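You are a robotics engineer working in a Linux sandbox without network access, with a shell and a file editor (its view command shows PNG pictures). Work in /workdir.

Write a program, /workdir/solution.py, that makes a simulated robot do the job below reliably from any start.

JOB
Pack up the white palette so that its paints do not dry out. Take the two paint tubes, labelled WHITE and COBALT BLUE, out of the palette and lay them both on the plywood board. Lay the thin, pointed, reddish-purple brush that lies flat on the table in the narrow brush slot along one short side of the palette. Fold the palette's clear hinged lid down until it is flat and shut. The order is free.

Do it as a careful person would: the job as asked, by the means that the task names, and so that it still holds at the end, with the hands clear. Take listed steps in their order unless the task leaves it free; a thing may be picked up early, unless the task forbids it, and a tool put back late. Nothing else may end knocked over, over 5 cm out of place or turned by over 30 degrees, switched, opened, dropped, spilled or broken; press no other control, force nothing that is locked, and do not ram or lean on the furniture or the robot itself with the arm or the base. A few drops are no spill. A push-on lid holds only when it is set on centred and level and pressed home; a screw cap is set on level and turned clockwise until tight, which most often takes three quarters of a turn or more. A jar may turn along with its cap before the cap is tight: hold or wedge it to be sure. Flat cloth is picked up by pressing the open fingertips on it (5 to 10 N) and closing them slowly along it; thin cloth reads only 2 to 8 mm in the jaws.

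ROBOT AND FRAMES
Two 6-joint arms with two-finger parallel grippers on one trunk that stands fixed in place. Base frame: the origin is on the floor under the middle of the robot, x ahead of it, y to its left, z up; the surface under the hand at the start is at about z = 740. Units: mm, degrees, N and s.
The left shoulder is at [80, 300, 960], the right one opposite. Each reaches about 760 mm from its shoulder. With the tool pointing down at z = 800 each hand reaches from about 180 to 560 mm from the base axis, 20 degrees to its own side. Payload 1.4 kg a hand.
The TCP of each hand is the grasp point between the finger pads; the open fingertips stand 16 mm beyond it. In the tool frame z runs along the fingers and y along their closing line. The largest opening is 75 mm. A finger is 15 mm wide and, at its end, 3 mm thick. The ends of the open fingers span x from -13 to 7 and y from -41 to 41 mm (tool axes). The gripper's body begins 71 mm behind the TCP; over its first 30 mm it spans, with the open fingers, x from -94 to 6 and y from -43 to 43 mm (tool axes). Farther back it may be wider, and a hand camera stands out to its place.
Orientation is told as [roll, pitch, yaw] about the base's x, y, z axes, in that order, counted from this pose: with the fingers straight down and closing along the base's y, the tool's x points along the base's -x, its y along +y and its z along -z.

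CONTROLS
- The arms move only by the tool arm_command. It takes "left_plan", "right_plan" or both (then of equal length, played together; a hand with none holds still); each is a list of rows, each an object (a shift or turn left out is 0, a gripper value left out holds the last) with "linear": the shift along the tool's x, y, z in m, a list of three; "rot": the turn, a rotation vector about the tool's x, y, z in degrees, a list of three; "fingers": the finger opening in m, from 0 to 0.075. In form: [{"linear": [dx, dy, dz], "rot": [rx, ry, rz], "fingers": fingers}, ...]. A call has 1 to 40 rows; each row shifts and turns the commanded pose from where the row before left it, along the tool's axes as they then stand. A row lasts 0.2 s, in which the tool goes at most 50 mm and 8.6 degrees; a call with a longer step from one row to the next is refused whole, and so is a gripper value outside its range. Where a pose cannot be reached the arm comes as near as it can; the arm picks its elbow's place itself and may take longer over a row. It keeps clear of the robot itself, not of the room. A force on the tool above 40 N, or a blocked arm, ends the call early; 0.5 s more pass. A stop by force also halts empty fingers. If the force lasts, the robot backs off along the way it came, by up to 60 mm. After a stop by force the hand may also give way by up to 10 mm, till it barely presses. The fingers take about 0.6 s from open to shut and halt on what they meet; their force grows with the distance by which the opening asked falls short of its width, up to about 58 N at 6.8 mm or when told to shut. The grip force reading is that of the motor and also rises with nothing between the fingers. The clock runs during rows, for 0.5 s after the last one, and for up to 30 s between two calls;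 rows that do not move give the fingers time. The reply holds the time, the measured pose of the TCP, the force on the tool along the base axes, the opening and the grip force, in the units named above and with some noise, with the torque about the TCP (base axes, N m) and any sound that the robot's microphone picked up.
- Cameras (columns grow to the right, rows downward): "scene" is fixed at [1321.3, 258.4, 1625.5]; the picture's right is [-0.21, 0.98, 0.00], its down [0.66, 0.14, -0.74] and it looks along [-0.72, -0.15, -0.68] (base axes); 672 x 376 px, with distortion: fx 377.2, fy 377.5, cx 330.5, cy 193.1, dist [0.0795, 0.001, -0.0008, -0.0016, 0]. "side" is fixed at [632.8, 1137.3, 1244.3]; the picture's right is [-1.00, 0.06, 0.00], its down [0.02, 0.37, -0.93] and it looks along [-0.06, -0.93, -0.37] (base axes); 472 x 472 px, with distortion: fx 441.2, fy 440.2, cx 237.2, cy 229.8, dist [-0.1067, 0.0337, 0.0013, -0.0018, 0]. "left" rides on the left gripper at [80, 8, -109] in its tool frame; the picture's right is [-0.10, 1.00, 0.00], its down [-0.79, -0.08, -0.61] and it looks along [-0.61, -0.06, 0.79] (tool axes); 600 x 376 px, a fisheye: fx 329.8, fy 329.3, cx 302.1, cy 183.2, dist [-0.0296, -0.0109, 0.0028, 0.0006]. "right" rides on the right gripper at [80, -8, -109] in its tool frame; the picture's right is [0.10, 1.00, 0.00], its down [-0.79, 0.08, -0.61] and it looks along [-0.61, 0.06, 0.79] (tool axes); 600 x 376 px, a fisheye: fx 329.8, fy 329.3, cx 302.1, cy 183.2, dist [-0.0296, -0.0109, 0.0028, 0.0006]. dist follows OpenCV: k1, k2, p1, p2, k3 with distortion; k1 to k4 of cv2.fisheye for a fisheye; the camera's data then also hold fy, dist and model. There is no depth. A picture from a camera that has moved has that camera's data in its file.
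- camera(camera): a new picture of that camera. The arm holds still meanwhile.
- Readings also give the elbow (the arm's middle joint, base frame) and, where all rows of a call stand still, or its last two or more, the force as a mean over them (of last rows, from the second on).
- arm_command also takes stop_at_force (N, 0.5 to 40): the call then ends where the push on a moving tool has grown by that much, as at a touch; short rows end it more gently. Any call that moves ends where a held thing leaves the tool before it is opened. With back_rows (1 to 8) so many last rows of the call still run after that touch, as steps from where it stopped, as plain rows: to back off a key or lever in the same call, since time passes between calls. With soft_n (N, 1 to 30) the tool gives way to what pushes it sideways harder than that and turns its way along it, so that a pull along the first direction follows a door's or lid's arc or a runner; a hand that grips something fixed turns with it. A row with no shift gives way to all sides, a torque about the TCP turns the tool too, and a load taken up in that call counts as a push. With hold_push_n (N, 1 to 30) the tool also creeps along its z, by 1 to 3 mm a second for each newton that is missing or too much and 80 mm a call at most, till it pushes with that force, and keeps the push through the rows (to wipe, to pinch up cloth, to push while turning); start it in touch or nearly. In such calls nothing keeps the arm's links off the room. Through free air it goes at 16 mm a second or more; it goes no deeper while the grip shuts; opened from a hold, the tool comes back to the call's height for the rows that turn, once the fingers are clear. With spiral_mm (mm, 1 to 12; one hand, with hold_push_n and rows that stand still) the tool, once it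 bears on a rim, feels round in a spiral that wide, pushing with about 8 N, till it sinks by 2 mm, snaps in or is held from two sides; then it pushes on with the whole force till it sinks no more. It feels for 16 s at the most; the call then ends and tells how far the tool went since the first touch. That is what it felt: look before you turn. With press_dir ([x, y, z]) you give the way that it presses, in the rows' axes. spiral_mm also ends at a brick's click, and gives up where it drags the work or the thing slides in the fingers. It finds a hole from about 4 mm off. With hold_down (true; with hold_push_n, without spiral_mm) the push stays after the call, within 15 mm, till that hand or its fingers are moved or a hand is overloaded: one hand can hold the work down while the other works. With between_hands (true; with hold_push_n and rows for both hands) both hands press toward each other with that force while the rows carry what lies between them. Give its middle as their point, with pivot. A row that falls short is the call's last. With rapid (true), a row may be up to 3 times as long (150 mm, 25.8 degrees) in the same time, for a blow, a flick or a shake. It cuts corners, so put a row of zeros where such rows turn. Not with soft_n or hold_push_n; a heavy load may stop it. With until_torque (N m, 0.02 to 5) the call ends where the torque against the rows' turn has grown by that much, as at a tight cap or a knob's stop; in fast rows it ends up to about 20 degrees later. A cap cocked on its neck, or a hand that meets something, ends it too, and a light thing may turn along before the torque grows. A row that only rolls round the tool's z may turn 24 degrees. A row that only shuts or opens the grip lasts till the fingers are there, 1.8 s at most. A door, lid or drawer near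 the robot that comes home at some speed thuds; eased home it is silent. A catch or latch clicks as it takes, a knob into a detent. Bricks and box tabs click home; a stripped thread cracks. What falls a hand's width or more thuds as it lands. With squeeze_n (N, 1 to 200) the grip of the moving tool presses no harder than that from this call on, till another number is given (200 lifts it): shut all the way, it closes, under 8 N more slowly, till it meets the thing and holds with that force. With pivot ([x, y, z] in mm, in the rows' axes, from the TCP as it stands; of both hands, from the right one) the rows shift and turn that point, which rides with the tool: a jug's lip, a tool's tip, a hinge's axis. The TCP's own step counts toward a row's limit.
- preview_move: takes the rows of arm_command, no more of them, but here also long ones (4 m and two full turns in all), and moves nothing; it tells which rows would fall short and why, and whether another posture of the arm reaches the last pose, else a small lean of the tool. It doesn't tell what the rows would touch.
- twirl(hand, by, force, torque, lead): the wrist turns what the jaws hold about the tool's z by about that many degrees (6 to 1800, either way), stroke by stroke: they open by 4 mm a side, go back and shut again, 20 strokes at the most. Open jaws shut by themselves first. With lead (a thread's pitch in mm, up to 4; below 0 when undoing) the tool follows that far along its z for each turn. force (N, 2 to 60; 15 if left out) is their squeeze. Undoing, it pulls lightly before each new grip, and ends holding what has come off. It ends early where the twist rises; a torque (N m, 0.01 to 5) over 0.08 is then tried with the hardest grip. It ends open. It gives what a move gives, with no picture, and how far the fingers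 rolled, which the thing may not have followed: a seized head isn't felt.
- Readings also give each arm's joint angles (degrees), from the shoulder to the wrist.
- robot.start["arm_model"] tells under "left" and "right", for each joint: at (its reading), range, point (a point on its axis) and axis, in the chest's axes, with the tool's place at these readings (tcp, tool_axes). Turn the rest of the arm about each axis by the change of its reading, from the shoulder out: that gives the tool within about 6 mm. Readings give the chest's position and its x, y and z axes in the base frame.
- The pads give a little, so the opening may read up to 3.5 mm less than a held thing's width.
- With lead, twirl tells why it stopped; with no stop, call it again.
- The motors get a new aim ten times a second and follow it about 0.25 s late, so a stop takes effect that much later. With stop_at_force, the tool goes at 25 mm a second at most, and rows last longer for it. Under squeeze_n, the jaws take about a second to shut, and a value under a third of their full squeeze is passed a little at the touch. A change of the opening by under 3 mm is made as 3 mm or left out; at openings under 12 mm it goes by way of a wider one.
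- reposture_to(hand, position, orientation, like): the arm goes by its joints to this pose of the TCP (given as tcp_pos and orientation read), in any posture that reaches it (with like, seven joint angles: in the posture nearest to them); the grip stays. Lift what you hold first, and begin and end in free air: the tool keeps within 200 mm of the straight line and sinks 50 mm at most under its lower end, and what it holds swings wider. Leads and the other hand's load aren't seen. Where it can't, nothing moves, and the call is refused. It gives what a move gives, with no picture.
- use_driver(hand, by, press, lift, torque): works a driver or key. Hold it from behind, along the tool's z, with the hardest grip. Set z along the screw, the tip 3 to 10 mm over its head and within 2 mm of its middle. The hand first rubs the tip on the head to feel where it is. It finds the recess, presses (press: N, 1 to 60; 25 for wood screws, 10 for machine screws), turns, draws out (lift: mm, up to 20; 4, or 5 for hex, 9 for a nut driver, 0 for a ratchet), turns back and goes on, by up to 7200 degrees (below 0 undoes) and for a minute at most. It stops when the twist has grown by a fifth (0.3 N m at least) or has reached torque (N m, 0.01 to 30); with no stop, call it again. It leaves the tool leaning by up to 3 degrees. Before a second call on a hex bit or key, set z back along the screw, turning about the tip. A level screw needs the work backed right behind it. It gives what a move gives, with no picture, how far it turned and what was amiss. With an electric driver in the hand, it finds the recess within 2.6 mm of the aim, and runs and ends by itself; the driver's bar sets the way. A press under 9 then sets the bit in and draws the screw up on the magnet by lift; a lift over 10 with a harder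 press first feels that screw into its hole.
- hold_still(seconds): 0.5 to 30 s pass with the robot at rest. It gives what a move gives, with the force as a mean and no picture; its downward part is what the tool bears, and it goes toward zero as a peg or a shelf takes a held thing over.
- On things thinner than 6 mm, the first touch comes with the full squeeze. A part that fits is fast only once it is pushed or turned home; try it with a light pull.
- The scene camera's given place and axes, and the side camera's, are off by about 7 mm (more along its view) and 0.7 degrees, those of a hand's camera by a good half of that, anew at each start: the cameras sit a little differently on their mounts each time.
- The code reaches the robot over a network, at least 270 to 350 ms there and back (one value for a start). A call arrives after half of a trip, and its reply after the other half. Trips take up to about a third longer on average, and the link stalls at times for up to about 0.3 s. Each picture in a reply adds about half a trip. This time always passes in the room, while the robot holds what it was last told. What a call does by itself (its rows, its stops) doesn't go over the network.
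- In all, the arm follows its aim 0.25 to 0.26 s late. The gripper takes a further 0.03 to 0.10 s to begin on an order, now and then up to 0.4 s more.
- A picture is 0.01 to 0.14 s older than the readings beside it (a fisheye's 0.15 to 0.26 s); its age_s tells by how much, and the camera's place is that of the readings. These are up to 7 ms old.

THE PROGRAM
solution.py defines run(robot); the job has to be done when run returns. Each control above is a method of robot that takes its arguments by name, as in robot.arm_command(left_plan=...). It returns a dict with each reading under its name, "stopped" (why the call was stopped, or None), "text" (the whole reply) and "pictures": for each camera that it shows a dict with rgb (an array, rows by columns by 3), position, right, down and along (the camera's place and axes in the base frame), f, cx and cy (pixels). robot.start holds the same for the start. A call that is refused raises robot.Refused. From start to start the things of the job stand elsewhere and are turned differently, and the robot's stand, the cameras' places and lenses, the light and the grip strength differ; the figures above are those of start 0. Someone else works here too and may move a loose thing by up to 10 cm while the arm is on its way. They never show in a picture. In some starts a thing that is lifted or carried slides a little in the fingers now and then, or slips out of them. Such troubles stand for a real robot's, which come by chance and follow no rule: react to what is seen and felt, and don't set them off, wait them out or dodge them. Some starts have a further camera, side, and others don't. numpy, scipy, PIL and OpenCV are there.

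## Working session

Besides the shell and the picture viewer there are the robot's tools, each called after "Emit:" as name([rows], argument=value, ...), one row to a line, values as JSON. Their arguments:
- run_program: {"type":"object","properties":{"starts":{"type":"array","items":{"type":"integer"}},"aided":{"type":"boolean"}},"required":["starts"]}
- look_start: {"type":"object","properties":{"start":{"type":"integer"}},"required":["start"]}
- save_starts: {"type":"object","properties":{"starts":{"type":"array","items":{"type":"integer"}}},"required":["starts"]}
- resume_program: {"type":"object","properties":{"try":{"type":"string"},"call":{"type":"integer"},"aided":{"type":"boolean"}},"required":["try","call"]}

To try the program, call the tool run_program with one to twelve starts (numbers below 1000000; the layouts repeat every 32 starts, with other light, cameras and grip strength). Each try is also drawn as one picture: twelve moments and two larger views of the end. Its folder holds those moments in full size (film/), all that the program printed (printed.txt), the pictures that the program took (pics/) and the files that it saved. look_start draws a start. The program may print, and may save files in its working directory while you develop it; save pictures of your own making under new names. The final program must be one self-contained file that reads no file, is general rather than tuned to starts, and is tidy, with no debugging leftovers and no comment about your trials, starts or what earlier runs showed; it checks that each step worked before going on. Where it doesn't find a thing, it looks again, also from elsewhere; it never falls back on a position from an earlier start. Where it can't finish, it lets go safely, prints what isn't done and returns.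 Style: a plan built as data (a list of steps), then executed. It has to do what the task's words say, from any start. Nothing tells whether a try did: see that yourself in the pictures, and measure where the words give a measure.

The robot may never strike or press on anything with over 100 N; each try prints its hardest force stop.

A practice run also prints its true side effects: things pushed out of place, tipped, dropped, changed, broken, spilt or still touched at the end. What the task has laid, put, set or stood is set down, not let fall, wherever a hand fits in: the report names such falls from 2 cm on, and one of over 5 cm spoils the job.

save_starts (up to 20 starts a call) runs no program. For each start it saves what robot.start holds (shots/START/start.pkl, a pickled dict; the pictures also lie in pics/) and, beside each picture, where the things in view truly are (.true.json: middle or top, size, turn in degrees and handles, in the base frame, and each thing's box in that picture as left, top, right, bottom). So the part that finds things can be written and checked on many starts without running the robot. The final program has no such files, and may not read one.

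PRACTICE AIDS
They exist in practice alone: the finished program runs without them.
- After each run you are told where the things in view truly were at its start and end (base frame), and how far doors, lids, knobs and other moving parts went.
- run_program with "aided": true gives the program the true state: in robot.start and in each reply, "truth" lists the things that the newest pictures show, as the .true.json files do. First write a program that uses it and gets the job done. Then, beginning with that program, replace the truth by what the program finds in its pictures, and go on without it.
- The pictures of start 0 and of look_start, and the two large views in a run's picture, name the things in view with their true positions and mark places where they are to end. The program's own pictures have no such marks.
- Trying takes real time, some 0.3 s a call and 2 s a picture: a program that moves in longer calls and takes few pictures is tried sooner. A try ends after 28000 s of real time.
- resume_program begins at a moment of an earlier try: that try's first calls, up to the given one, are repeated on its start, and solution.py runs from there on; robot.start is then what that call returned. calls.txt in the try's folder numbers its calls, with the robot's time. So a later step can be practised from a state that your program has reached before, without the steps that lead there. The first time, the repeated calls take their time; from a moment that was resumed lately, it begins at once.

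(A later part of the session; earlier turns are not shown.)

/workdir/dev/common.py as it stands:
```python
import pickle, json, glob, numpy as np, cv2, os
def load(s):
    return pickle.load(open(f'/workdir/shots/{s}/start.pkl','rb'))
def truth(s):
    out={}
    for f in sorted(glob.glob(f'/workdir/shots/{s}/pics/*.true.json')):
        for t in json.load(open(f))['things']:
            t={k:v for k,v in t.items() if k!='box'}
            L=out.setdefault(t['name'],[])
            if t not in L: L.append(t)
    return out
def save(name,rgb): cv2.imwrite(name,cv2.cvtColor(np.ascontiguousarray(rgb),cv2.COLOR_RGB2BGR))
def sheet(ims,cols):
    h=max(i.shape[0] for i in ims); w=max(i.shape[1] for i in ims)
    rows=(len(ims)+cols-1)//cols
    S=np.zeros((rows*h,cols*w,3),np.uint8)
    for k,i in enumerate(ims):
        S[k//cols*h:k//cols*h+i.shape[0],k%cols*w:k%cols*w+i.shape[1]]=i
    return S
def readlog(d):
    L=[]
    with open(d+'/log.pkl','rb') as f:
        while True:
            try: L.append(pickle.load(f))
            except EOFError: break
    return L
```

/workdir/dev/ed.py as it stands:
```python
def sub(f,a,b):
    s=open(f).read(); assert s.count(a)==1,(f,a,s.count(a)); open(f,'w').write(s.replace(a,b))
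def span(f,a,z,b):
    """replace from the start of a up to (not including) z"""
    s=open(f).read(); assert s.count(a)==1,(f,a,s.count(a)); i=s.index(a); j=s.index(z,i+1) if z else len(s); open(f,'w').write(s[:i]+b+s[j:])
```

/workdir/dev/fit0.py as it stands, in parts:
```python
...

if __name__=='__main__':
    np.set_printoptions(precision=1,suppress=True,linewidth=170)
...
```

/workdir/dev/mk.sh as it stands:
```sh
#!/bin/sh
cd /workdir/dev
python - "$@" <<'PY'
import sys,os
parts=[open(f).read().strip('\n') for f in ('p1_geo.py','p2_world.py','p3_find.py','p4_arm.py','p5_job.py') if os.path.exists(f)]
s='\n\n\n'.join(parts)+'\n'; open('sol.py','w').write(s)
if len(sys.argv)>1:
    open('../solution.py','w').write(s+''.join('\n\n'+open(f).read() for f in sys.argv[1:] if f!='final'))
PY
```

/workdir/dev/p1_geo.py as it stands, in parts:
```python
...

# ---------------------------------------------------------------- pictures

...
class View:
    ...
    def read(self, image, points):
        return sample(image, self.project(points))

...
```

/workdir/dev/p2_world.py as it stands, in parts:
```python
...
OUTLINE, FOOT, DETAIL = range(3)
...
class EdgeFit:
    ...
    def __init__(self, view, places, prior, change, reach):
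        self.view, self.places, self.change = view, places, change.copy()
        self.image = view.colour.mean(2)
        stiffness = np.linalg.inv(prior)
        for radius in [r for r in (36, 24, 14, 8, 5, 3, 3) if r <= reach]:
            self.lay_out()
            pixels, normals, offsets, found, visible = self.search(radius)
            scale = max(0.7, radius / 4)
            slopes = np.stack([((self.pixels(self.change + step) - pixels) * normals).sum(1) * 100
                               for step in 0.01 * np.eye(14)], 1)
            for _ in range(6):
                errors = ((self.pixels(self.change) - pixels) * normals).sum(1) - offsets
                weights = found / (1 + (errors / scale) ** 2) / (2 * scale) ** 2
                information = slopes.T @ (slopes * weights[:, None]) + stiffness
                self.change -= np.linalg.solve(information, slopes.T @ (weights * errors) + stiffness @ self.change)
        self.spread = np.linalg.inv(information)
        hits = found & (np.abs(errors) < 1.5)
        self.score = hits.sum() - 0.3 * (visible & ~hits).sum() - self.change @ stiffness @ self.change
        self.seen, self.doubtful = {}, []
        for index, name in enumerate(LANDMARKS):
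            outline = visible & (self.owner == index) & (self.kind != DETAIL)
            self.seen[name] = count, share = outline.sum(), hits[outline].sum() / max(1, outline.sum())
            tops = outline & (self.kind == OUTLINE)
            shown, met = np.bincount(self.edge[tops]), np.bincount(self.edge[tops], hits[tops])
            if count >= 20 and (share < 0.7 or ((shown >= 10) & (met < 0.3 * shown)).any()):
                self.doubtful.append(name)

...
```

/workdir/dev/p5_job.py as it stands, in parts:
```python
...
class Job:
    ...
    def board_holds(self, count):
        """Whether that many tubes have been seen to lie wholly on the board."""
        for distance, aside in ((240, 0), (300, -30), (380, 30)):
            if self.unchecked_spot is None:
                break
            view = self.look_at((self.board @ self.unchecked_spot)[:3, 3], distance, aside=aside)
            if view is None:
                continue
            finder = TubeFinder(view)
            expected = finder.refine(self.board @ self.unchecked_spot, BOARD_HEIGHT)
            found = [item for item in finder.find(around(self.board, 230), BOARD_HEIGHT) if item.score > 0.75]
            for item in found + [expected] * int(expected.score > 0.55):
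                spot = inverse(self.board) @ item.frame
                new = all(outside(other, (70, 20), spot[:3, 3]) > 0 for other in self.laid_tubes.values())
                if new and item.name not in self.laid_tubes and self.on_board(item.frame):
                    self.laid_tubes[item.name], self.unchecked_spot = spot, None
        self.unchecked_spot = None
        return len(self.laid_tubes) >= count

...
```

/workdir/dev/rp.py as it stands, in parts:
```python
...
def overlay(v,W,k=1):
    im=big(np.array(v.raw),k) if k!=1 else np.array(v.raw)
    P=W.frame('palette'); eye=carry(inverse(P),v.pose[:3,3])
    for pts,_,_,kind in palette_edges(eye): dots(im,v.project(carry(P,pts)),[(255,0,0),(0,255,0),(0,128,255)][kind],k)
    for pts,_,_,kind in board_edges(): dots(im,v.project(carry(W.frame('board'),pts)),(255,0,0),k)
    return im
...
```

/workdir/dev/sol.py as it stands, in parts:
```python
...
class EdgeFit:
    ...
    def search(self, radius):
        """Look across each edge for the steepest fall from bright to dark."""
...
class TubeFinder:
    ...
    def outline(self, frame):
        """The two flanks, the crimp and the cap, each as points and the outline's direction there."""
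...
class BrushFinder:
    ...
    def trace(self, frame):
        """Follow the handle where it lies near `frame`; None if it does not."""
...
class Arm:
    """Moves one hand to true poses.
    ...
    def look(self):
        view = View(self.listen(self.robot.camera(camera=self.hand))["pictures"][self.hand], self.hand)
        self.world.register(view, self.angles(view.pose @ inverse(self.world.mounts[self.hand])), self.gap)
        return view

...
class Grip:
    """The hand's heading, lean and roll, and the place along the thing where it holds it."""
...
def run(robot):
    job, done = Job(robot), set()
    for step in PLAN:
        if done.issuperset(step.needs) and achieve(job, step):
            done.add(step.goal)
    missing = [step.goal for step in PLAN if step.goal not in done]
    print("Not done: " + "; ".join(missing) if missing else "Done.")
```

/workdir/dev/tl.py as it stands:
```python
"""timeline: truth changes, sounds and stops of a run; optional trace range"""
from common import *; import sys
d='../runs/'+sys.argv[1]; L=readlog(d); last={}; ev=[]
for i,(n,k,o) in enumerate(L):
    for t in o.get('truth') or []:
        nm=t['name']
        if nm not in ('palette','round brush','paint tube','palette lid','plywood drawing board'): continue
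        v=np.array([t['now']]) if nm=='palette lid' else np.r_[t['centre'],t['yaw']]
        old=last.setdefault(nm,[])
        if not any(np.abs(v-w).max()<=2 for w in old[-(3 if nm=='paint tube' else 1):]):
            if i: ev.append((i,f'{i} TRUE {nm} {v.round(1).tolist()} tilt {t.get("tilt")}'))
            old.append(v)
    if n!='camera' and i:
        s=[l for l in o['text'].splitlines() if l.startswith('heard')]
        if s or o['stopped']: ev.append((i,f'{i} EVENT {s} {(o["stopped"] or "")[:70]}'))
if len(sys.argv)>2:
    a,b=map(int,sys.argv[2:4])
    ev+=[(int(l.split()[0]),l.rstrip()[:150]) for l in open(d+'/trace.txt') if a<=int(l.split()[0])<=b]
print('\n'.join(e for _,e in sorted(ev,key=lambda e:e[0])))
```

Emit:
run_program(starts=[22,26,0,10], aided=true)

```text
start 22: the program ran to its end; ended at 278 s after 126 calls; force stops 0; side effects: none; picture: runs/010_start22/film.png
truly, at the start (base frame, mm): round brush middle [506.0, 79.0, 744.0], turned 138.0 degrees; palette brush slot top [315.0, -82.0, 747.0], turned 90.0 degrees; paint tube middle [435.0, -106.0, 755.0], turned -100.0 degrees; plywood drawing board middle [495.0, 464.0, 743.0], turned 175.0 degrees; paint tube middle [442.0, -54.0, 756.0], turned -114.0 degrees; palette lid middle [450.0, -264.0, 851.0], turned to 109.0 degrees (shut 0.0, open 109.0); tube cap middle [381.0, -97.0, 762.0], turned -100.0 degrees; palette middle [450.0, -83.0, 758.0], turned 90.0 degrees; tube cap middle [392.0, -32.0, 764.0], turned -114.0 degrees; upper paint drawer middle [785.0, -90.0, 835.0], slid to 0.0 (shut 0.0, open 155.0); lower paint drawer middle [785.0, -90.0, 769.0], slid to 0.0 (shut 0.0, open 155.0); test board middle [805.0, -87.0, 890.0], turned -175.0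 degrees
truly, at the end (base frame, mm): round brush middle [312.0, -80.0, 749.0], turned 91.0 degrees; palette brush slot top [313.0, -82.0, 745.0], turned 91.0 degrees; paint tube middle [486.0, 453.0, 754.0], turned -71.0 degrees; plywood drawing board middle [495.0, 464.0, 743.0], turned 175.0 degrees; paint tube middle [473.0, 527.0, 754.0], turned -62.0 degrees; palette lid middle [449.0, -78.0, 784.0], turned to -0.0 degrees (shut 0.0, open 109.0); palette middle [449.0, -81.0, 756.0], turned 91.0 degrees; tube cap middle [434.0, 436.0, 762.0], turned -71.0 degrees; tube cap middle [425.0, 501.0, 762.0], turned -62.0 degrees; upper paint drawer middle [785.0, -90.0, 835.0], slid to 0.0 (shut 0.0, open 155.0); test board middle [805.0, -87.0, 890.0], turned -175.0 degrees; lower paint drawer middle [785.0, -90.0, 769.0], slid to 0.0 (shut 0.0, open 155.0)
truly, parts that move: palette lid turns from 0 (shut) to 109 (open) degrees: 109 at the start, -0 to 109 on the way, -0 at the end; upper paint drawer slides from 0 (shut) to 155 (open) mm: 0 at the start, 0 to 0 on the way, 0 at the end; lower paint drawer slides from 0 (shut) to 155 (open) mm: 0 at the start, 0 to 0 on the way, 0 at the end
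Done.

start 26: the program ran to its end; ended at 292 s after 135 calls; force stops 0; side effects: none; picture: runs/010_start26/film.png
truly, at the start (base frame, mm): round brush middle [394.0, 86.0, 744.0], turned 134.0 degrees; palette brush slot top [364.0, -81.0, 747.0], turned 90.0 degrees; paint tube middle [485.0, -99.0, 755.0], turned -107.0 degrees; plywood drawing board middle [530.0, 330.0, 743.0], turned -90.0 degrees; paint tube middle [483.0, -50.0, 756.0], turned -115.0 degrees; palette lid middle [499.0, -264.0, 851.0], turned to 109.0 degrees (shut 0.0, open 109.0); tube cap middle [433.0, -83.0, 762.0], turned -107.0 degrees; palette middle [500.0, -82.0, 758.0], turned 90.0 degrees; tube cap middle [433.0, -27.0, 765.0], turned -115.0 degrees
truly, at the end (base frame, mm): round brush middle [363.0, -81.0, 749.0], turned 90.0 degrees; palette brush slot top [363.0, -82.0, 745.0], turned 90.0 degrees; paint tube middle [486.0, 316.0, 754.0], turned -88.0 degrees; plywood drawing board middle [530.0, 330.0, 743.0], turned -90.0 degrees; paint tube middle [500.0, 388.0, 754.0], turned -81.0 degrees; palette lid middle [499.0, -79.0, 784.0], turned to -0.0 degrees (shut 0.0, open 109.0); palette middle [499.0, -82.0, 756.0], turned 90.0 degrees; tube cap middle [431.0, 314.0, 762.0], turned -88.0 degrees; tube cap middle [446.0, 380.0, 762.0], turned -81.0 degrees; upper paint drawer middle [835.0, -90.0, 835.0], slid to 0.0 (shut 0.0, open 155.0); test board middle [855.0, -87.0, 890.0], turned -175.0 degrees; lower paint drawer middle [835.0, -90.0, 769.0], slid to 0.0 (shut 0.0, open 155.0)
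truly, parts that move: palette lid turns from 0 (shut) to 109 (open) degrees: 109 at the start, -0 to 109 on the way, -0 at the end; upper paint drawer slides from 0 (shut) to 155 (open) mm: 0 at the start, 0 to 0 on the way, 0 at the end; lower paint drawer slides from 0 (shut) to 155 (open) mm: 0 at the start, 0 to 0 on the way, 0 at the end
Done.

start 0: the program ran to its end; ended at 245 s after 110 calls; force stops 0; side effects: none; picture: runs/010_start0/film.png
truly, at the start (base frame, mm): round brush middle [481.0, 74.0, 744.0], turned 3.0 degrees; palette brush slot top [415.0, -130.0, 745.0], turned 90.0 degrees; paint tube middle [522.0, -151.0, 753.0], turned -106.0 degrees; plywood drawing board middle [607.0, 344.0, 743.0], turned -164.0 degrees; paint tube middle [528.0, -106.0, 756.0], turned -102.0 degrees; palette lid middle [550.0, -311.0, 853.0], turned to 109.0 degrees (shut 0.0, open 109.0); tube cap middle [469.0, -136.0, 761.0], turned -106.0 degrees; tube cap middle [475.0, -94.0, 766.0], turned -102.0 degrees; palette middle [550.0, -130.0, 756.0], turned 90.0 degrees
truly, at the end (base frame, mm): round brush middle [411.0, -127.0, 749.0], turned -89.0 degrees; palette brush slot top [413.0, -130.0, 745.0], turned 90.0 degrees; paint tube middle [582.0, 398.0, 754.0], turned -78.0 degrees; plywood drawing board middle [607.0, 344.0, 743.0], turned -164.0 degrees; paint tube middle [579.0, 323.0, 754.0], turned -91.0 degrees; palette lid middle [549.0, -127.0, 784.0], turned to -0.0 degrees (shut 0.0, open 109.0); palette middle [549.0, -130.0, 756.0], turned 90.0 degrees; tube cap middle [524.0, 324.0, 762.0], turned -91.0 degrees; tube cap middle [528.0, 387.0, 762.0], turned -78.0 degrees; upper paint drawer middle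 [885.0, -140.0, 835.0], slid to 0.0 (shut 0.0, open 155.0); test board middle [905.0, -137.0, 890.0], turned -175.0 degrees; lower paint drawer middle [885.0, -140.0, 769.0], slid to 0.0 (shut 0.0, open 155.0)
truly, parts that move: palette lid turns from 0 (shut) to 109 (open) degrees: 109 at the start, -0 to 109 on the way, -0 at the end; upper paint drawer slides from 0 (shut) to 155 (open) mm: 0 at the start, 0 to 0 on the way, 0 at the end; lower paint drawer slides from 0 (shut) to 155 (open) mm: 0 at the start, 0 to 0 on the way, 0 at the end
Done.

start 10: the program ran to its end; ended at 230 s after 101 calls; force stops 0; side effects: none; picture: runs/010_start10/film.png
truly, at the start (base frame, mm): round brush middle [414.0, 90.0, 744.0], turned 161.0 degrees; palette brush slot top [363.0, -81.0, 745.0], turned 90.0 degrees; paint tube middle [488.0, -94.0, 753.0], turned -110.0 degrees; plywood drawing board middle [532.0, 393.0, 743.0], turned -81.0 degrees; paint tube middle [491.0, -49.0, 754.0], turned -107.0 degrees; palette lid middle [499.0, -262.0, 853.0], turned to 109.0 degrees (shut 0.0, open 109.0); tube cap middle [436.0, -75.0, 761.0], turned -110.0 degrees; palette middle [499.0, -81.0, 756.0], turned 90.0 degrees; tube cap middle [438.0, -33.0, 762.0], turned -107.0 degrees
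truly, at the end (base frame, mm): round brush middle [362.0, -82.0, 749.0], turned 90.0 degrees; palette brush slot top [363.0, -81.0, 745.0], turned 90.0 degrees; paint tube middle [506.0, 451.0, 754.0], turned -71.0 degrees; plywood drawing board middle [532.0, 393.0, 743.0], turned -81.0 degrees; paint tube middle [502.0, 374.0, 754.0], turned -82.0 degrees; palette lid middle [499.0, -78.0, 784.0], turned to -0.0 degrees (shut 0.0, open 109.0); palette middle [499.0, -81.0, 756.0], turned 90.0 degrees; tube cap middle [448.0, 366.0, 762.0], turned -82.0 degrees; tube cap middle [455.0, 433.0, 762.0], turned -71.0 degrees; upper paint drawer middle [835.0, -90.0, 835.0], slid to 0.0 (shut 0.0, open 155.0); test board middle [855.0, -87.0, 890.0], turned -175.0 degrees; lower paint drawer middle [835.0, -90.0, 769.0], slid to 0.0 (shut 0.0, open 155.0)
truly, parts that move: palette lid turns from 0 (shut) to 109 (open) degrees: 109 at the start, 0 to 109 on the way, -0 at the end; upper paint drawer slides from 0 (shut) to 155 (open) mm: 0 at the start, 0 to 0 on the way, 0 at the end; lower paint drawer slides from 0 (shut) to 155 (open) mm: 0 at the start, 0 to 0 on the way, 0 at the end
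Done.
```

```bash
cd /workdir/dev; cat > sm.py <<'E'
"""short summary of runs from trace.txt and log"""
from common import *; import sys,re
for d in sorted(sum((glob.glob('../runs/'+a) for a in sys.argv[1:]),[])):
    T=open(d+'/trace.txt').read().splitlines(); L=readlog(d); out=[]
    def g(pat,key): return [m.group(1) for l in T if key in l for m in [re.search(pat,l)] if m]
    ev=[f'{i}:{"".join(l[6:] for l in o["text"].splitlines() if l.startswith("heard"))} {(o.get("stopped") or "")[29:55]}'.strip() for i,(n,k,o) in enumerate(L) if i and ('heard' in o['text'] or o.get('stopped'))]
    sh=[float(b) for l in T if 'A.look' in l for a,b in re.findall(r'(\d+)/([\d.]+)',l) if int(a)>=20]
    bears=[f'{a}:{float(b):.0f}' for l in T if 'A.bear' in l for a,b in re.findall(r'bear (\S+) ([\d.]+)',l) if float(b)>765]
    print(d[8:],'T',*g(r'\[(\w)','T.find') and [a+b for a,b in zip(g(r'\[(\w)','T.find'),g(r'tube [01](\.\d+)','T.find'))],'| B',*g(r'brush [01](\.\d+)','B.find'),'| slide',*g(r'slide  (\S+)','B.slide'),'|',*g(r'Grip(\S+)','plan_grip'),'| fit',min(sh),'| tips',*[x[0] for x in g(r'tips  (\w+)','learn_f')],'|',*bears,'|',ev)
E
python sm.py '010*'; python tl.py 010_start22 | grep -v "paint tube" | cut -c1-90 | head -40
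```

```text
010_start0 T w.98 w.89 b.91 w.94 | B .99 .00 .98 | slide 1.0 | (24,-16,38,0) (14,-24,34,0) (0,2,22,0) | fit 0.46 | tips T | 4:794 8:793 11:790 14:785 3:788 | ['108: click']
010_start10 T w.97 w.96 b.92 b.89 | B .95 .76 .89 | slide 0.5 | (14,-20,26,0) (14,-16,18,0) (0,-19,14,0) | fit 0.25 | tips T | 4:797 8:795 11:789 3:789 | ['99: click']
010_start22 T b.00 b.85 w.99 b.88 | B .86 .88 .95 .88 .88 | slide 1.5 | (14,-24,14,0) (14,-11,18,0) (0,-42,14,0) (0,-42,14,0) | fit 0.53 | tips T | 4:793 8:791 11:790 14:783 3:785 | ['124: click']
010_start26 T w.00 b.95 w.00 w.93 | B .40 .90 .96 .84 .87 | slide 1.0 | (14,-24,18,0) (14,-17,26,0) (0,-46,14,0) (0,-46,14,0) | fit 0.27 | tips T | 4:796 8:795 11:793 14:791 17:784 3:788 | ['133: click']
71 TRUE round brush [478.0, 101.0, 775.0, 139.0] tilt 20
72 TRUE round brush [473.0, 106.0, 748.0, 138.0] tilt 4
73 TRUE round brush [473.0, 107.0, 744.0, 138.0] tilt 1
87 TRUE round brush [470.0, 113.0, 790.0, 139.0] tilt 1
88 TRUE round brush [474.0, 113.0, 793.0, 138.0] tilt 1
89 TRUE round brush [314.0, -83.0, 788.0, 91.0] tilt 2
91 TRUE round brush [312.0, -81.0, 781.0, 91.0] tilt 2
93 TRUE round brush [312.0, -80.0, 752.0, 91.0] tilt 2
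94 TRUE round brush [312.0, -80.0, 749.0, 91.0] tilt 1
109 TRUE palette lid [54.2] tilt None
110 TRUE palette lid [44.2] tilt None
112 TRUE palette lid [32.2] tilt None
114 TRUE palette lid [21.0] tilt None
116 TRUE palette lid [13.6] tilt None
118 TRUE palette lid [2.6] tilt None
124 TRUE palette lid [-0.0] tilt None
124 EVENT ['heard: click'] 
```

View /workdir/runs/010_start22/film.png

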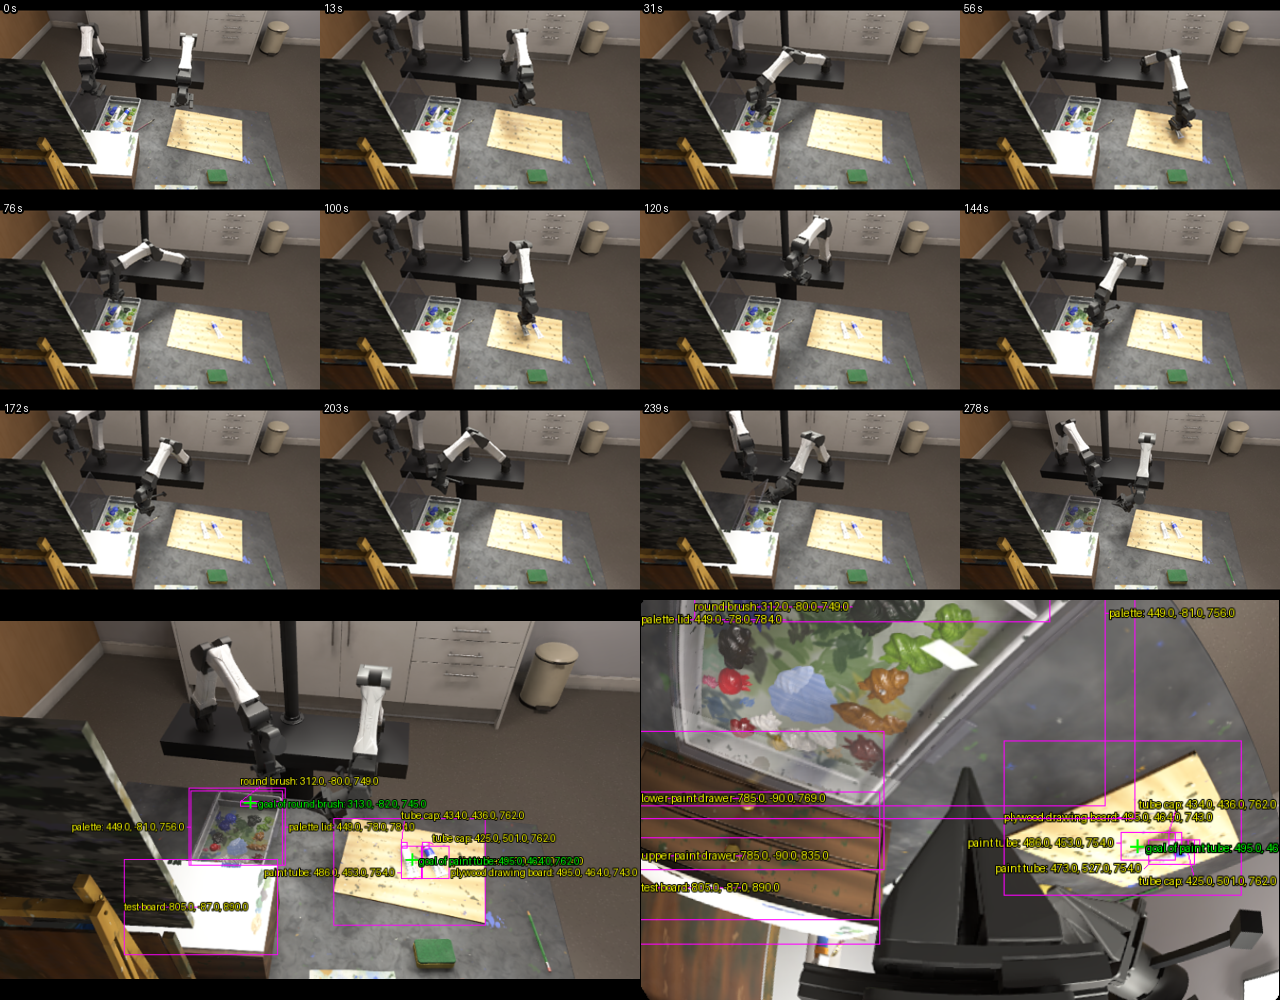

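```bash
cd /workdir/dev; for r in 0 10 22 26; do echo $r; grep "A.look" ../runs/010_start$r/trace.txt | awk '{printf "%s:%s,%s  ",$1,$4,$5}'; echo; done; grep -h "B.find" ../runs/010_start0/trace.txt ../runs/010_start26/trace.txt| cut -c1-60; cat > pv.py <<'E'
"""sheet of the pictures of given calls: RUN:call,call"""
from common import *; import sys
ims=[]
for arg in sys.argv[1:]:
    d,idx=arg.split(':'); L=readlog('../runs/'+d)
    for i in idx.split(','):
        n,k,o=L[int(i)]; im=np.array(o['pictures'][k['camera']]['rgb']); cv2.putText(im,f'{d}:{i}',(5,370),0,0.5,(255,255,0),1); ims.append(im)
save('sc.png',sheet(ims,2 if len(ims)<5 else 3))
E
```

```text
0
4:16/0.25,85/0.95  6:59/0.46,88/0.91  10:90/0.93,30/1.00  12:91/0.90,28/0.93  25:0/0.00,70/0.89  32:0/0.00,69/0.97  34:90/0.92,30/0.93  36:87/0.87,31/0.97  48:12/0.58,64/0.92  56:26/0.46,76/0.93  58:113/0.73,70/0.99  61:82/0.68,58/0.97  70:47/0.94,0/0.00  82:76/0.92,0/0.00  84:97/0.96,0/0.00  87:114/0.69,47/0.96  89:93/0.58,140/0.71  
10
4:5/0.80,54/0.93  6:48/0.96,62/0.98  10:88/0.70,0/0.00  12:84/0.95,0/0.00  24:0/0.00,58/0.97  31:0/0.00,66/0.97  33:88/0.81,0/0.00  35:76/0.72,12/1.00  44:0/0.00,65/0.98  52:12/0.25,60/0.97  54:113/0.82,73/0.97  57:99/0.67,52/0.90  67:44/0.95,0/0.00  74:74/0.95,0/0.00  76:95/0.62,0/0.00  79:120/0.76,66/0.61  81:95/0.65,106/0.25  
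22
4:0/0.00,69/0.99  6:0/0.00,89/0.98  10:81/0.96,0/0.00  12:76/0.92,0/0.00  24:0/0.00,53/0.96  31:0/0.00,76/0.93  33:80/0.96,0/0.00  35:76/0.95,0/0.00  46:0/0.00,53/0.89  55:0/0.00,74/0.96  57:109/0.95,53/0.96  59:93/0.94,24/0.92  62:77/0.96,7/0.57  77:99/0.75,32/0.97  80:77/0.53,14/0.93  90:42/0.71,0/0.00  98:74/0.96,0/0.00  100:95/0.89,0/0.00  103:123/0.71,58/0.84  105:95/0.62,140/0.65  
26
4:33/0.79,70/0.97  6:74/0.47,41/0.90  10:84/0.94,31/1.00  12:80/0.91,31/1.00  24:0/0.00,54/0.93  32:8/0.12,66/0.95  34:82/0.90,30/1.00  36:78/0.96,23/1.00  51:44/0.57,67/0.99  59:59/0.44,57/0.96  61:112/0.91,65/0.98  63:98/0.91,57/0.98  66:47/0.70,37/1.00  83:72/0.93,37/1.00  86:38/0.74,47/1.00  98:43/0.86,0/0.00  106:81/0.94,0/0.00  108:95/0.81,0/0.00  111:121/0.69,83/0.95  113:95/0.62,105/0.27  
58 B.find  [brush 0.99 <480.3 72.2 744.0 h2.4 p-0.0>, brush 
82 B.find  [brush 1.00 <410.1 -136.6 744.0 h-89.9 p-0.0>, br
84 B.find  [brush 0.98 <411.6 -135.6 744.0 h-89.4 p-0.0>, br
61 B.find  [brush 0.40 <424.7 55.7 744.0 h-45.8 p-0.0>, brus
63 B.find  [brush 0.90 <396.4 84.5 744.0 h134.0 p-0.0>, brus
83 B.find  [brush 0.96 <362.3 121.2 744.0 h133.7 p0.0>, brus
106 B.find  [brush 0.84 <363.1 -85.4 744.0 h90.2 p0.0>, brus
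108 B.find  [brush 0.87 <364.4 -85.0 744.0 h89.8 p0.0>, brus
```

```bash
cd /workdir/dev; python pv.py 010_start22:31,77,80 010_start26:6,59,61,98,111,113
```

```text
(no output)
```

View /workdir/dev/sc.png

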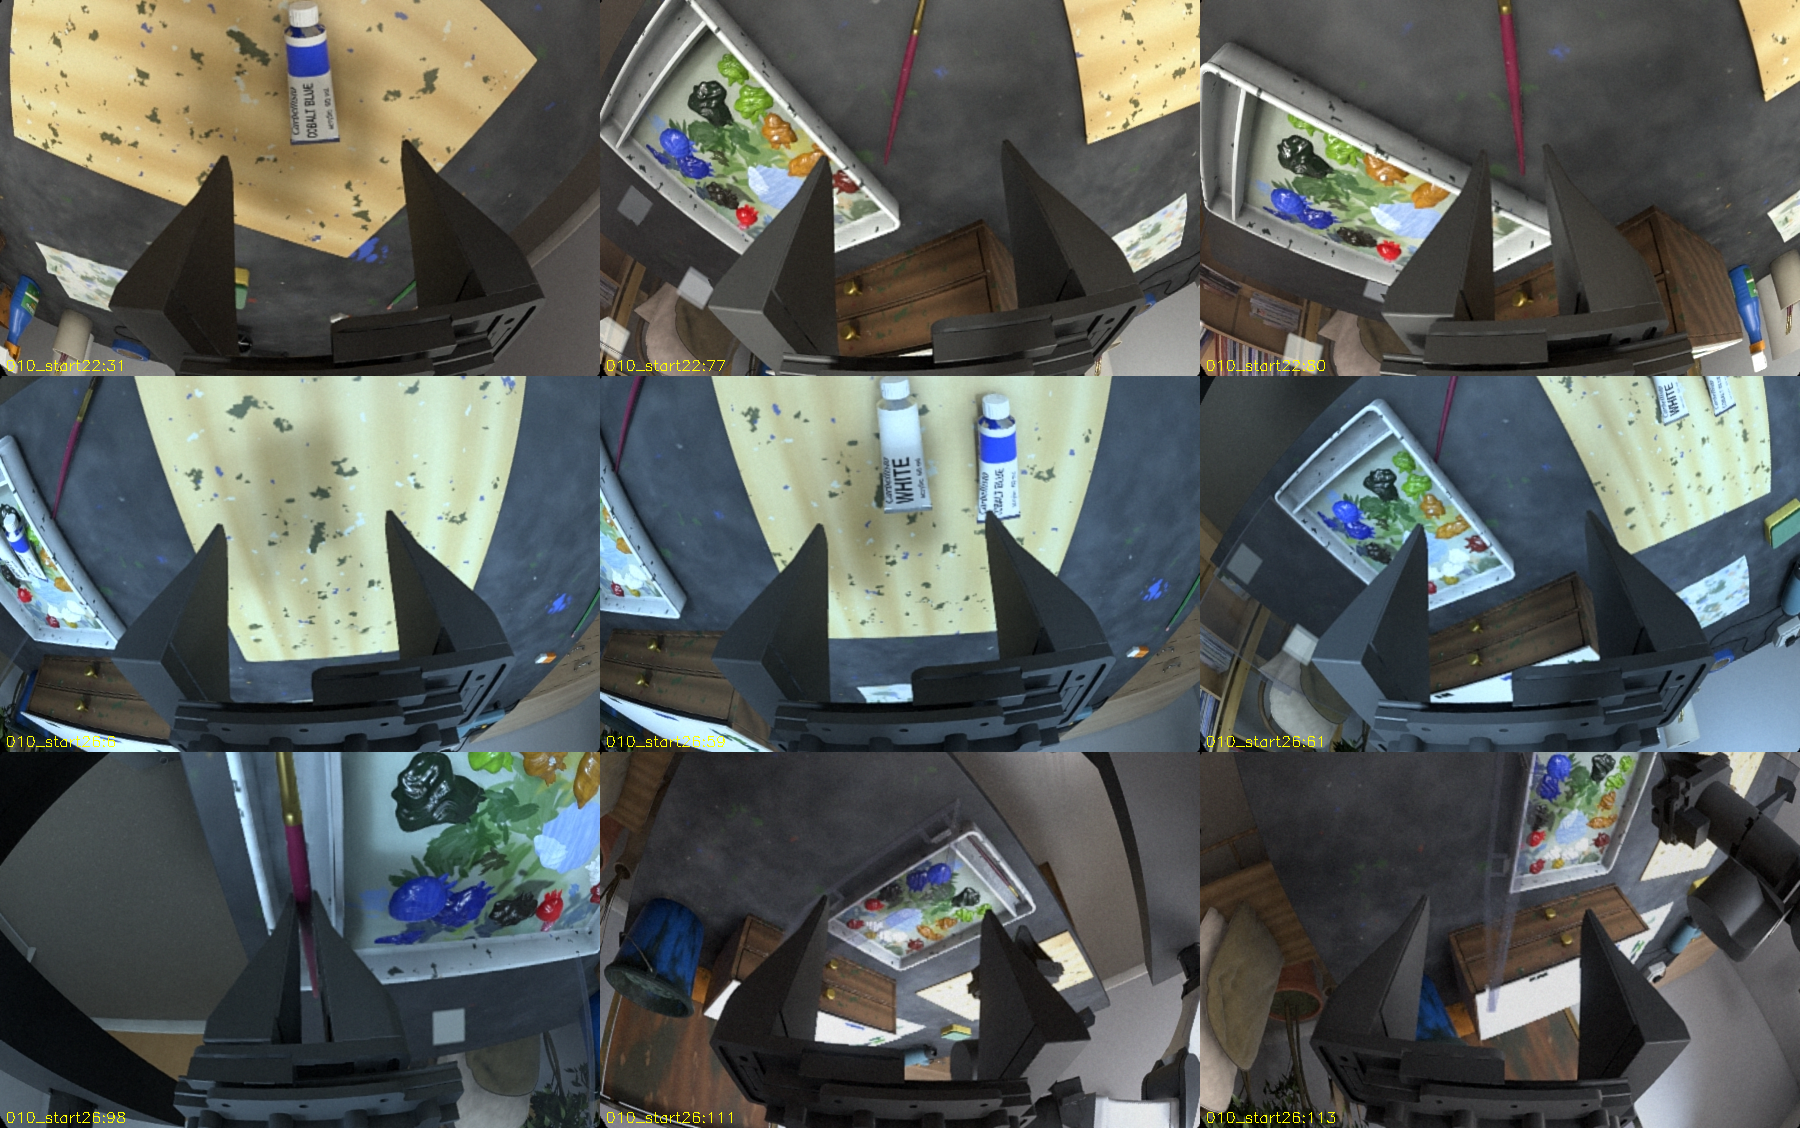

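```bash
cd /workdir/dev; cat > replay.py <<'E'
"""runs sol.py against a log; overlays for given calls: RUN:call,call [zoom]"""
from rp import *; import sys
class End(BaseException): pass
class Fake:
    class Refused(Exception): pass
    def __init__(s,d,last=1e9): s.L=readlog(d); s.start=s.prev=s.L[0][2]; s.i=0; s.last=last
    def camera(s,camera):
        s.i+=1
        while s.i<len(s.L) and s.L[s.i][0]!='camera': s.prev=s.L[s.i][2]; s.i+=1
        if s.i>=len(s.L) or s.i>s.last: raise End
        assert s.L[s.i][1]['camera']==camera
        return s.L[s.i][2]
    def arm_command(s,**k):
        if s.i+1>=len(s.L) or s.i>=s.last: raise End
        if s.L[s.i+1][0]!='camera': s.i+=1; s.prev=s.L[s.i][2]
        return s.prev
def replay(d,hook,last=1e9):
    F=Fake(d,last); look=Arm.look
    def spy(self):
        v=look(self); v.raw=F.L[F.i][2]['pictures'][self.hand]['rgb']; hook(F.i,v,self.world,F.L[F.i][2]); return v
    Arm.look=spy
    try: run(F)
    except End: pass
    finally: Arm.look=look
if __name__=='__main__':
    ims=[]; k=float(sys.argv[-1]) if ':' not in sys.argv[-1] else 1.5
    for arg in [a for a in sys.argv[1:] if ':' in a]:
        d,idx=arg.split(':'); idx=[int(i) for i in idx.split(',')]
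        def hook(i,v,W,o):
            if i in idx: print(d,i,[(int(a),round(float(b),2)) for a,b in v.seen.values()],W.state[:7].round(1).tolist()); ims.append(overlay(v,W,k))
        replay('../runs/'+d,hook,max(idx))
    save('sc.png',sheet(ims,2))
E
python replay.py 010_start22:62,77,80 010_start26:59
```

```text
010_start22 62 [(77, 0.96), (7, 0.57)] [448.9, -82.8, 0.3, 1.0, 492.7, 464.4, 175.1]
010_start22 77 [(99, 0.75), (32, 0.97)] [446.6, -81.4, 0.5, -0.0, 491.9, 464.5, 175.0]
010_start22 80 [(77, 0.53), (14, 0.93)] [446.4, -81.0, 0.5, -0.0, 491.4, 464.2, 174.9]
010_start26 59 [(59, 0.44), (57, 0.96)] [499.8, -80.9, -0.1, 1.2, 531.0, 330.9, 90.1]
```

View /workdir/dev/sc.png

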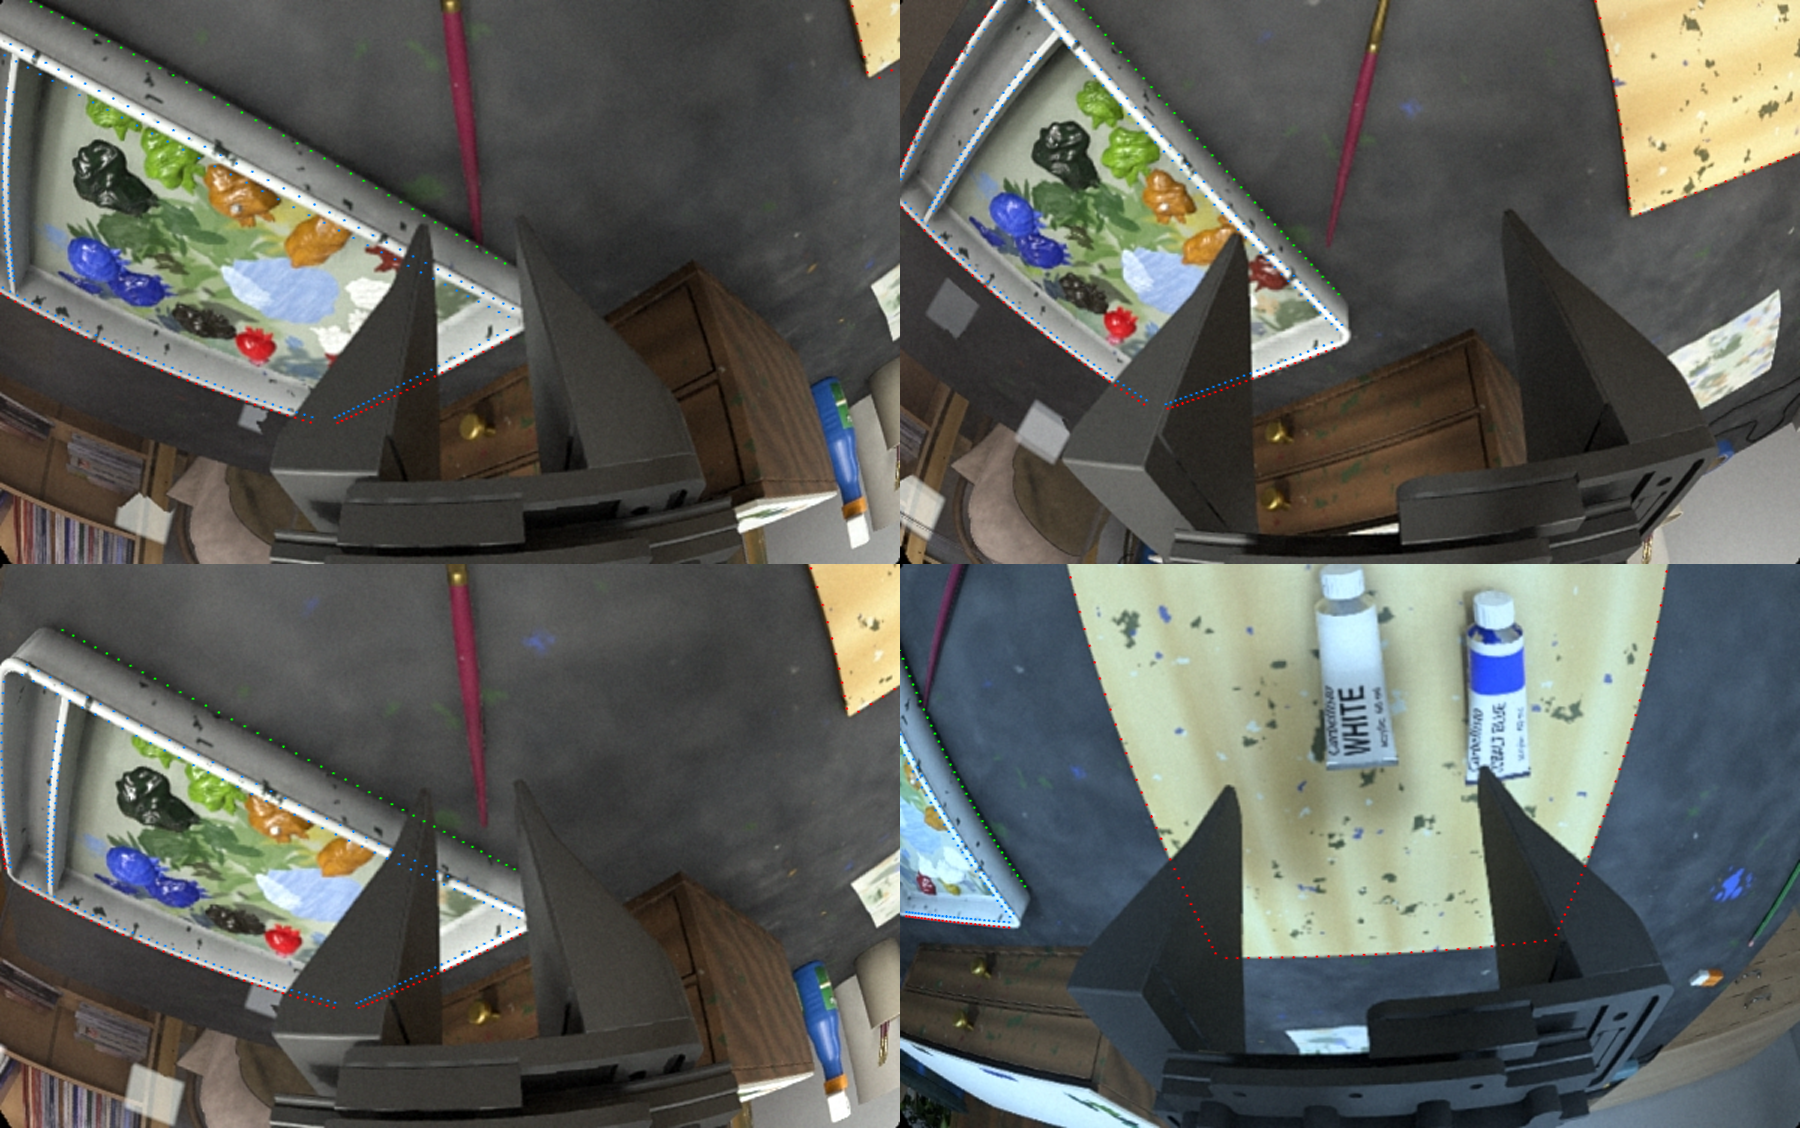

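```bash
cd /workdir/dev; python - <<'E'
from ed import *
f='p2_world.py'
span(f,'''            outline = visible & (self.owner == index)''','''            if count >= 20 and (share''','''            outline = visible & (self.owner == index) & (self.kind == OUTLINE)
            self.seen[name] = count, share = outline.sum(), hits[outline].sum() / max(1, outline.sum())
            shown, met = np.bincount(self.edge[outline]), np.bincount(self.edge[outline], hits[outline])
''')
f='p5_job.py'
sub(f,"((240, 0), (300, -30), (380, 30))","((270, 0), (320, -30), (380, 30))")
E
./mk.sh dbg.py; python replay.py 010_start22:12,77,80,90,103,105 010_start10:10,35,57,76,79,81 1
```

```text
010_start22 12 [(76, 0.92), (0, 0.0)] [447.6, -84.8, 0.4, 0.8, 493.4, 465.3, 175.2]
010_start22 77 [(61, 0.93), (32, 0.97)] [446.6, -81.4, 0.5, -0.0, 491.9, 464.5, 175.0]
010_start22 80 [(43, 0.95), (14, 0.93)] [446.4, -81.0, 0.5, -0.0, 491.4, 464.2, 174.9]
010_start22 90 [(42, 0.71), (0, 0.0)] [446.0, -80.9, 0.5, -0.0, 491.3, 464.3, 174.9]
010_start22 103 [(55, 0.98), (58, 0.84)] [447.1, -80.0, 0.7, -0.0, 492.0, 464.5, 175.1]
010_start22 105 [(63, 0.94), (140, 0.65)] [447.6, -80.1, 0.7, -0.0, 492.3, 464.0, 175.1]
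010_start10 10 [(88, 0.7), (0, 0.0)] [496.4, -83.7, 0.3, 0.3, 530.3, 395.0, 99.8]
010_start10 35 [(76, 0.72), (12, 1.0)] [497.9, -81.8, 0.4, 0.4, 532.6, 394.5, 99.7]
010_start10 57 [(41, 1.0), (52, 0.9)] [499.0, -81.5, 0.2, 0.3, 531.9, 393.4, 99.6]
010_start10 76 [(95, 0.62), (0, 0.0)] [498.9, -81.0, 0.2, 0.3, 531.7, 393.3, 99.6]
010_start10 79 [(52, 0.5), (66, 0.61)] [500.9, -79.5, 0.3, 0.3, 532.2, 394.7, 99.6]
010_start10 81 [(63, 0.48), (106, 0.25)] [501.6, -80.3, 0.3, 0.3, 531.8, 394.4, 99.7]
```

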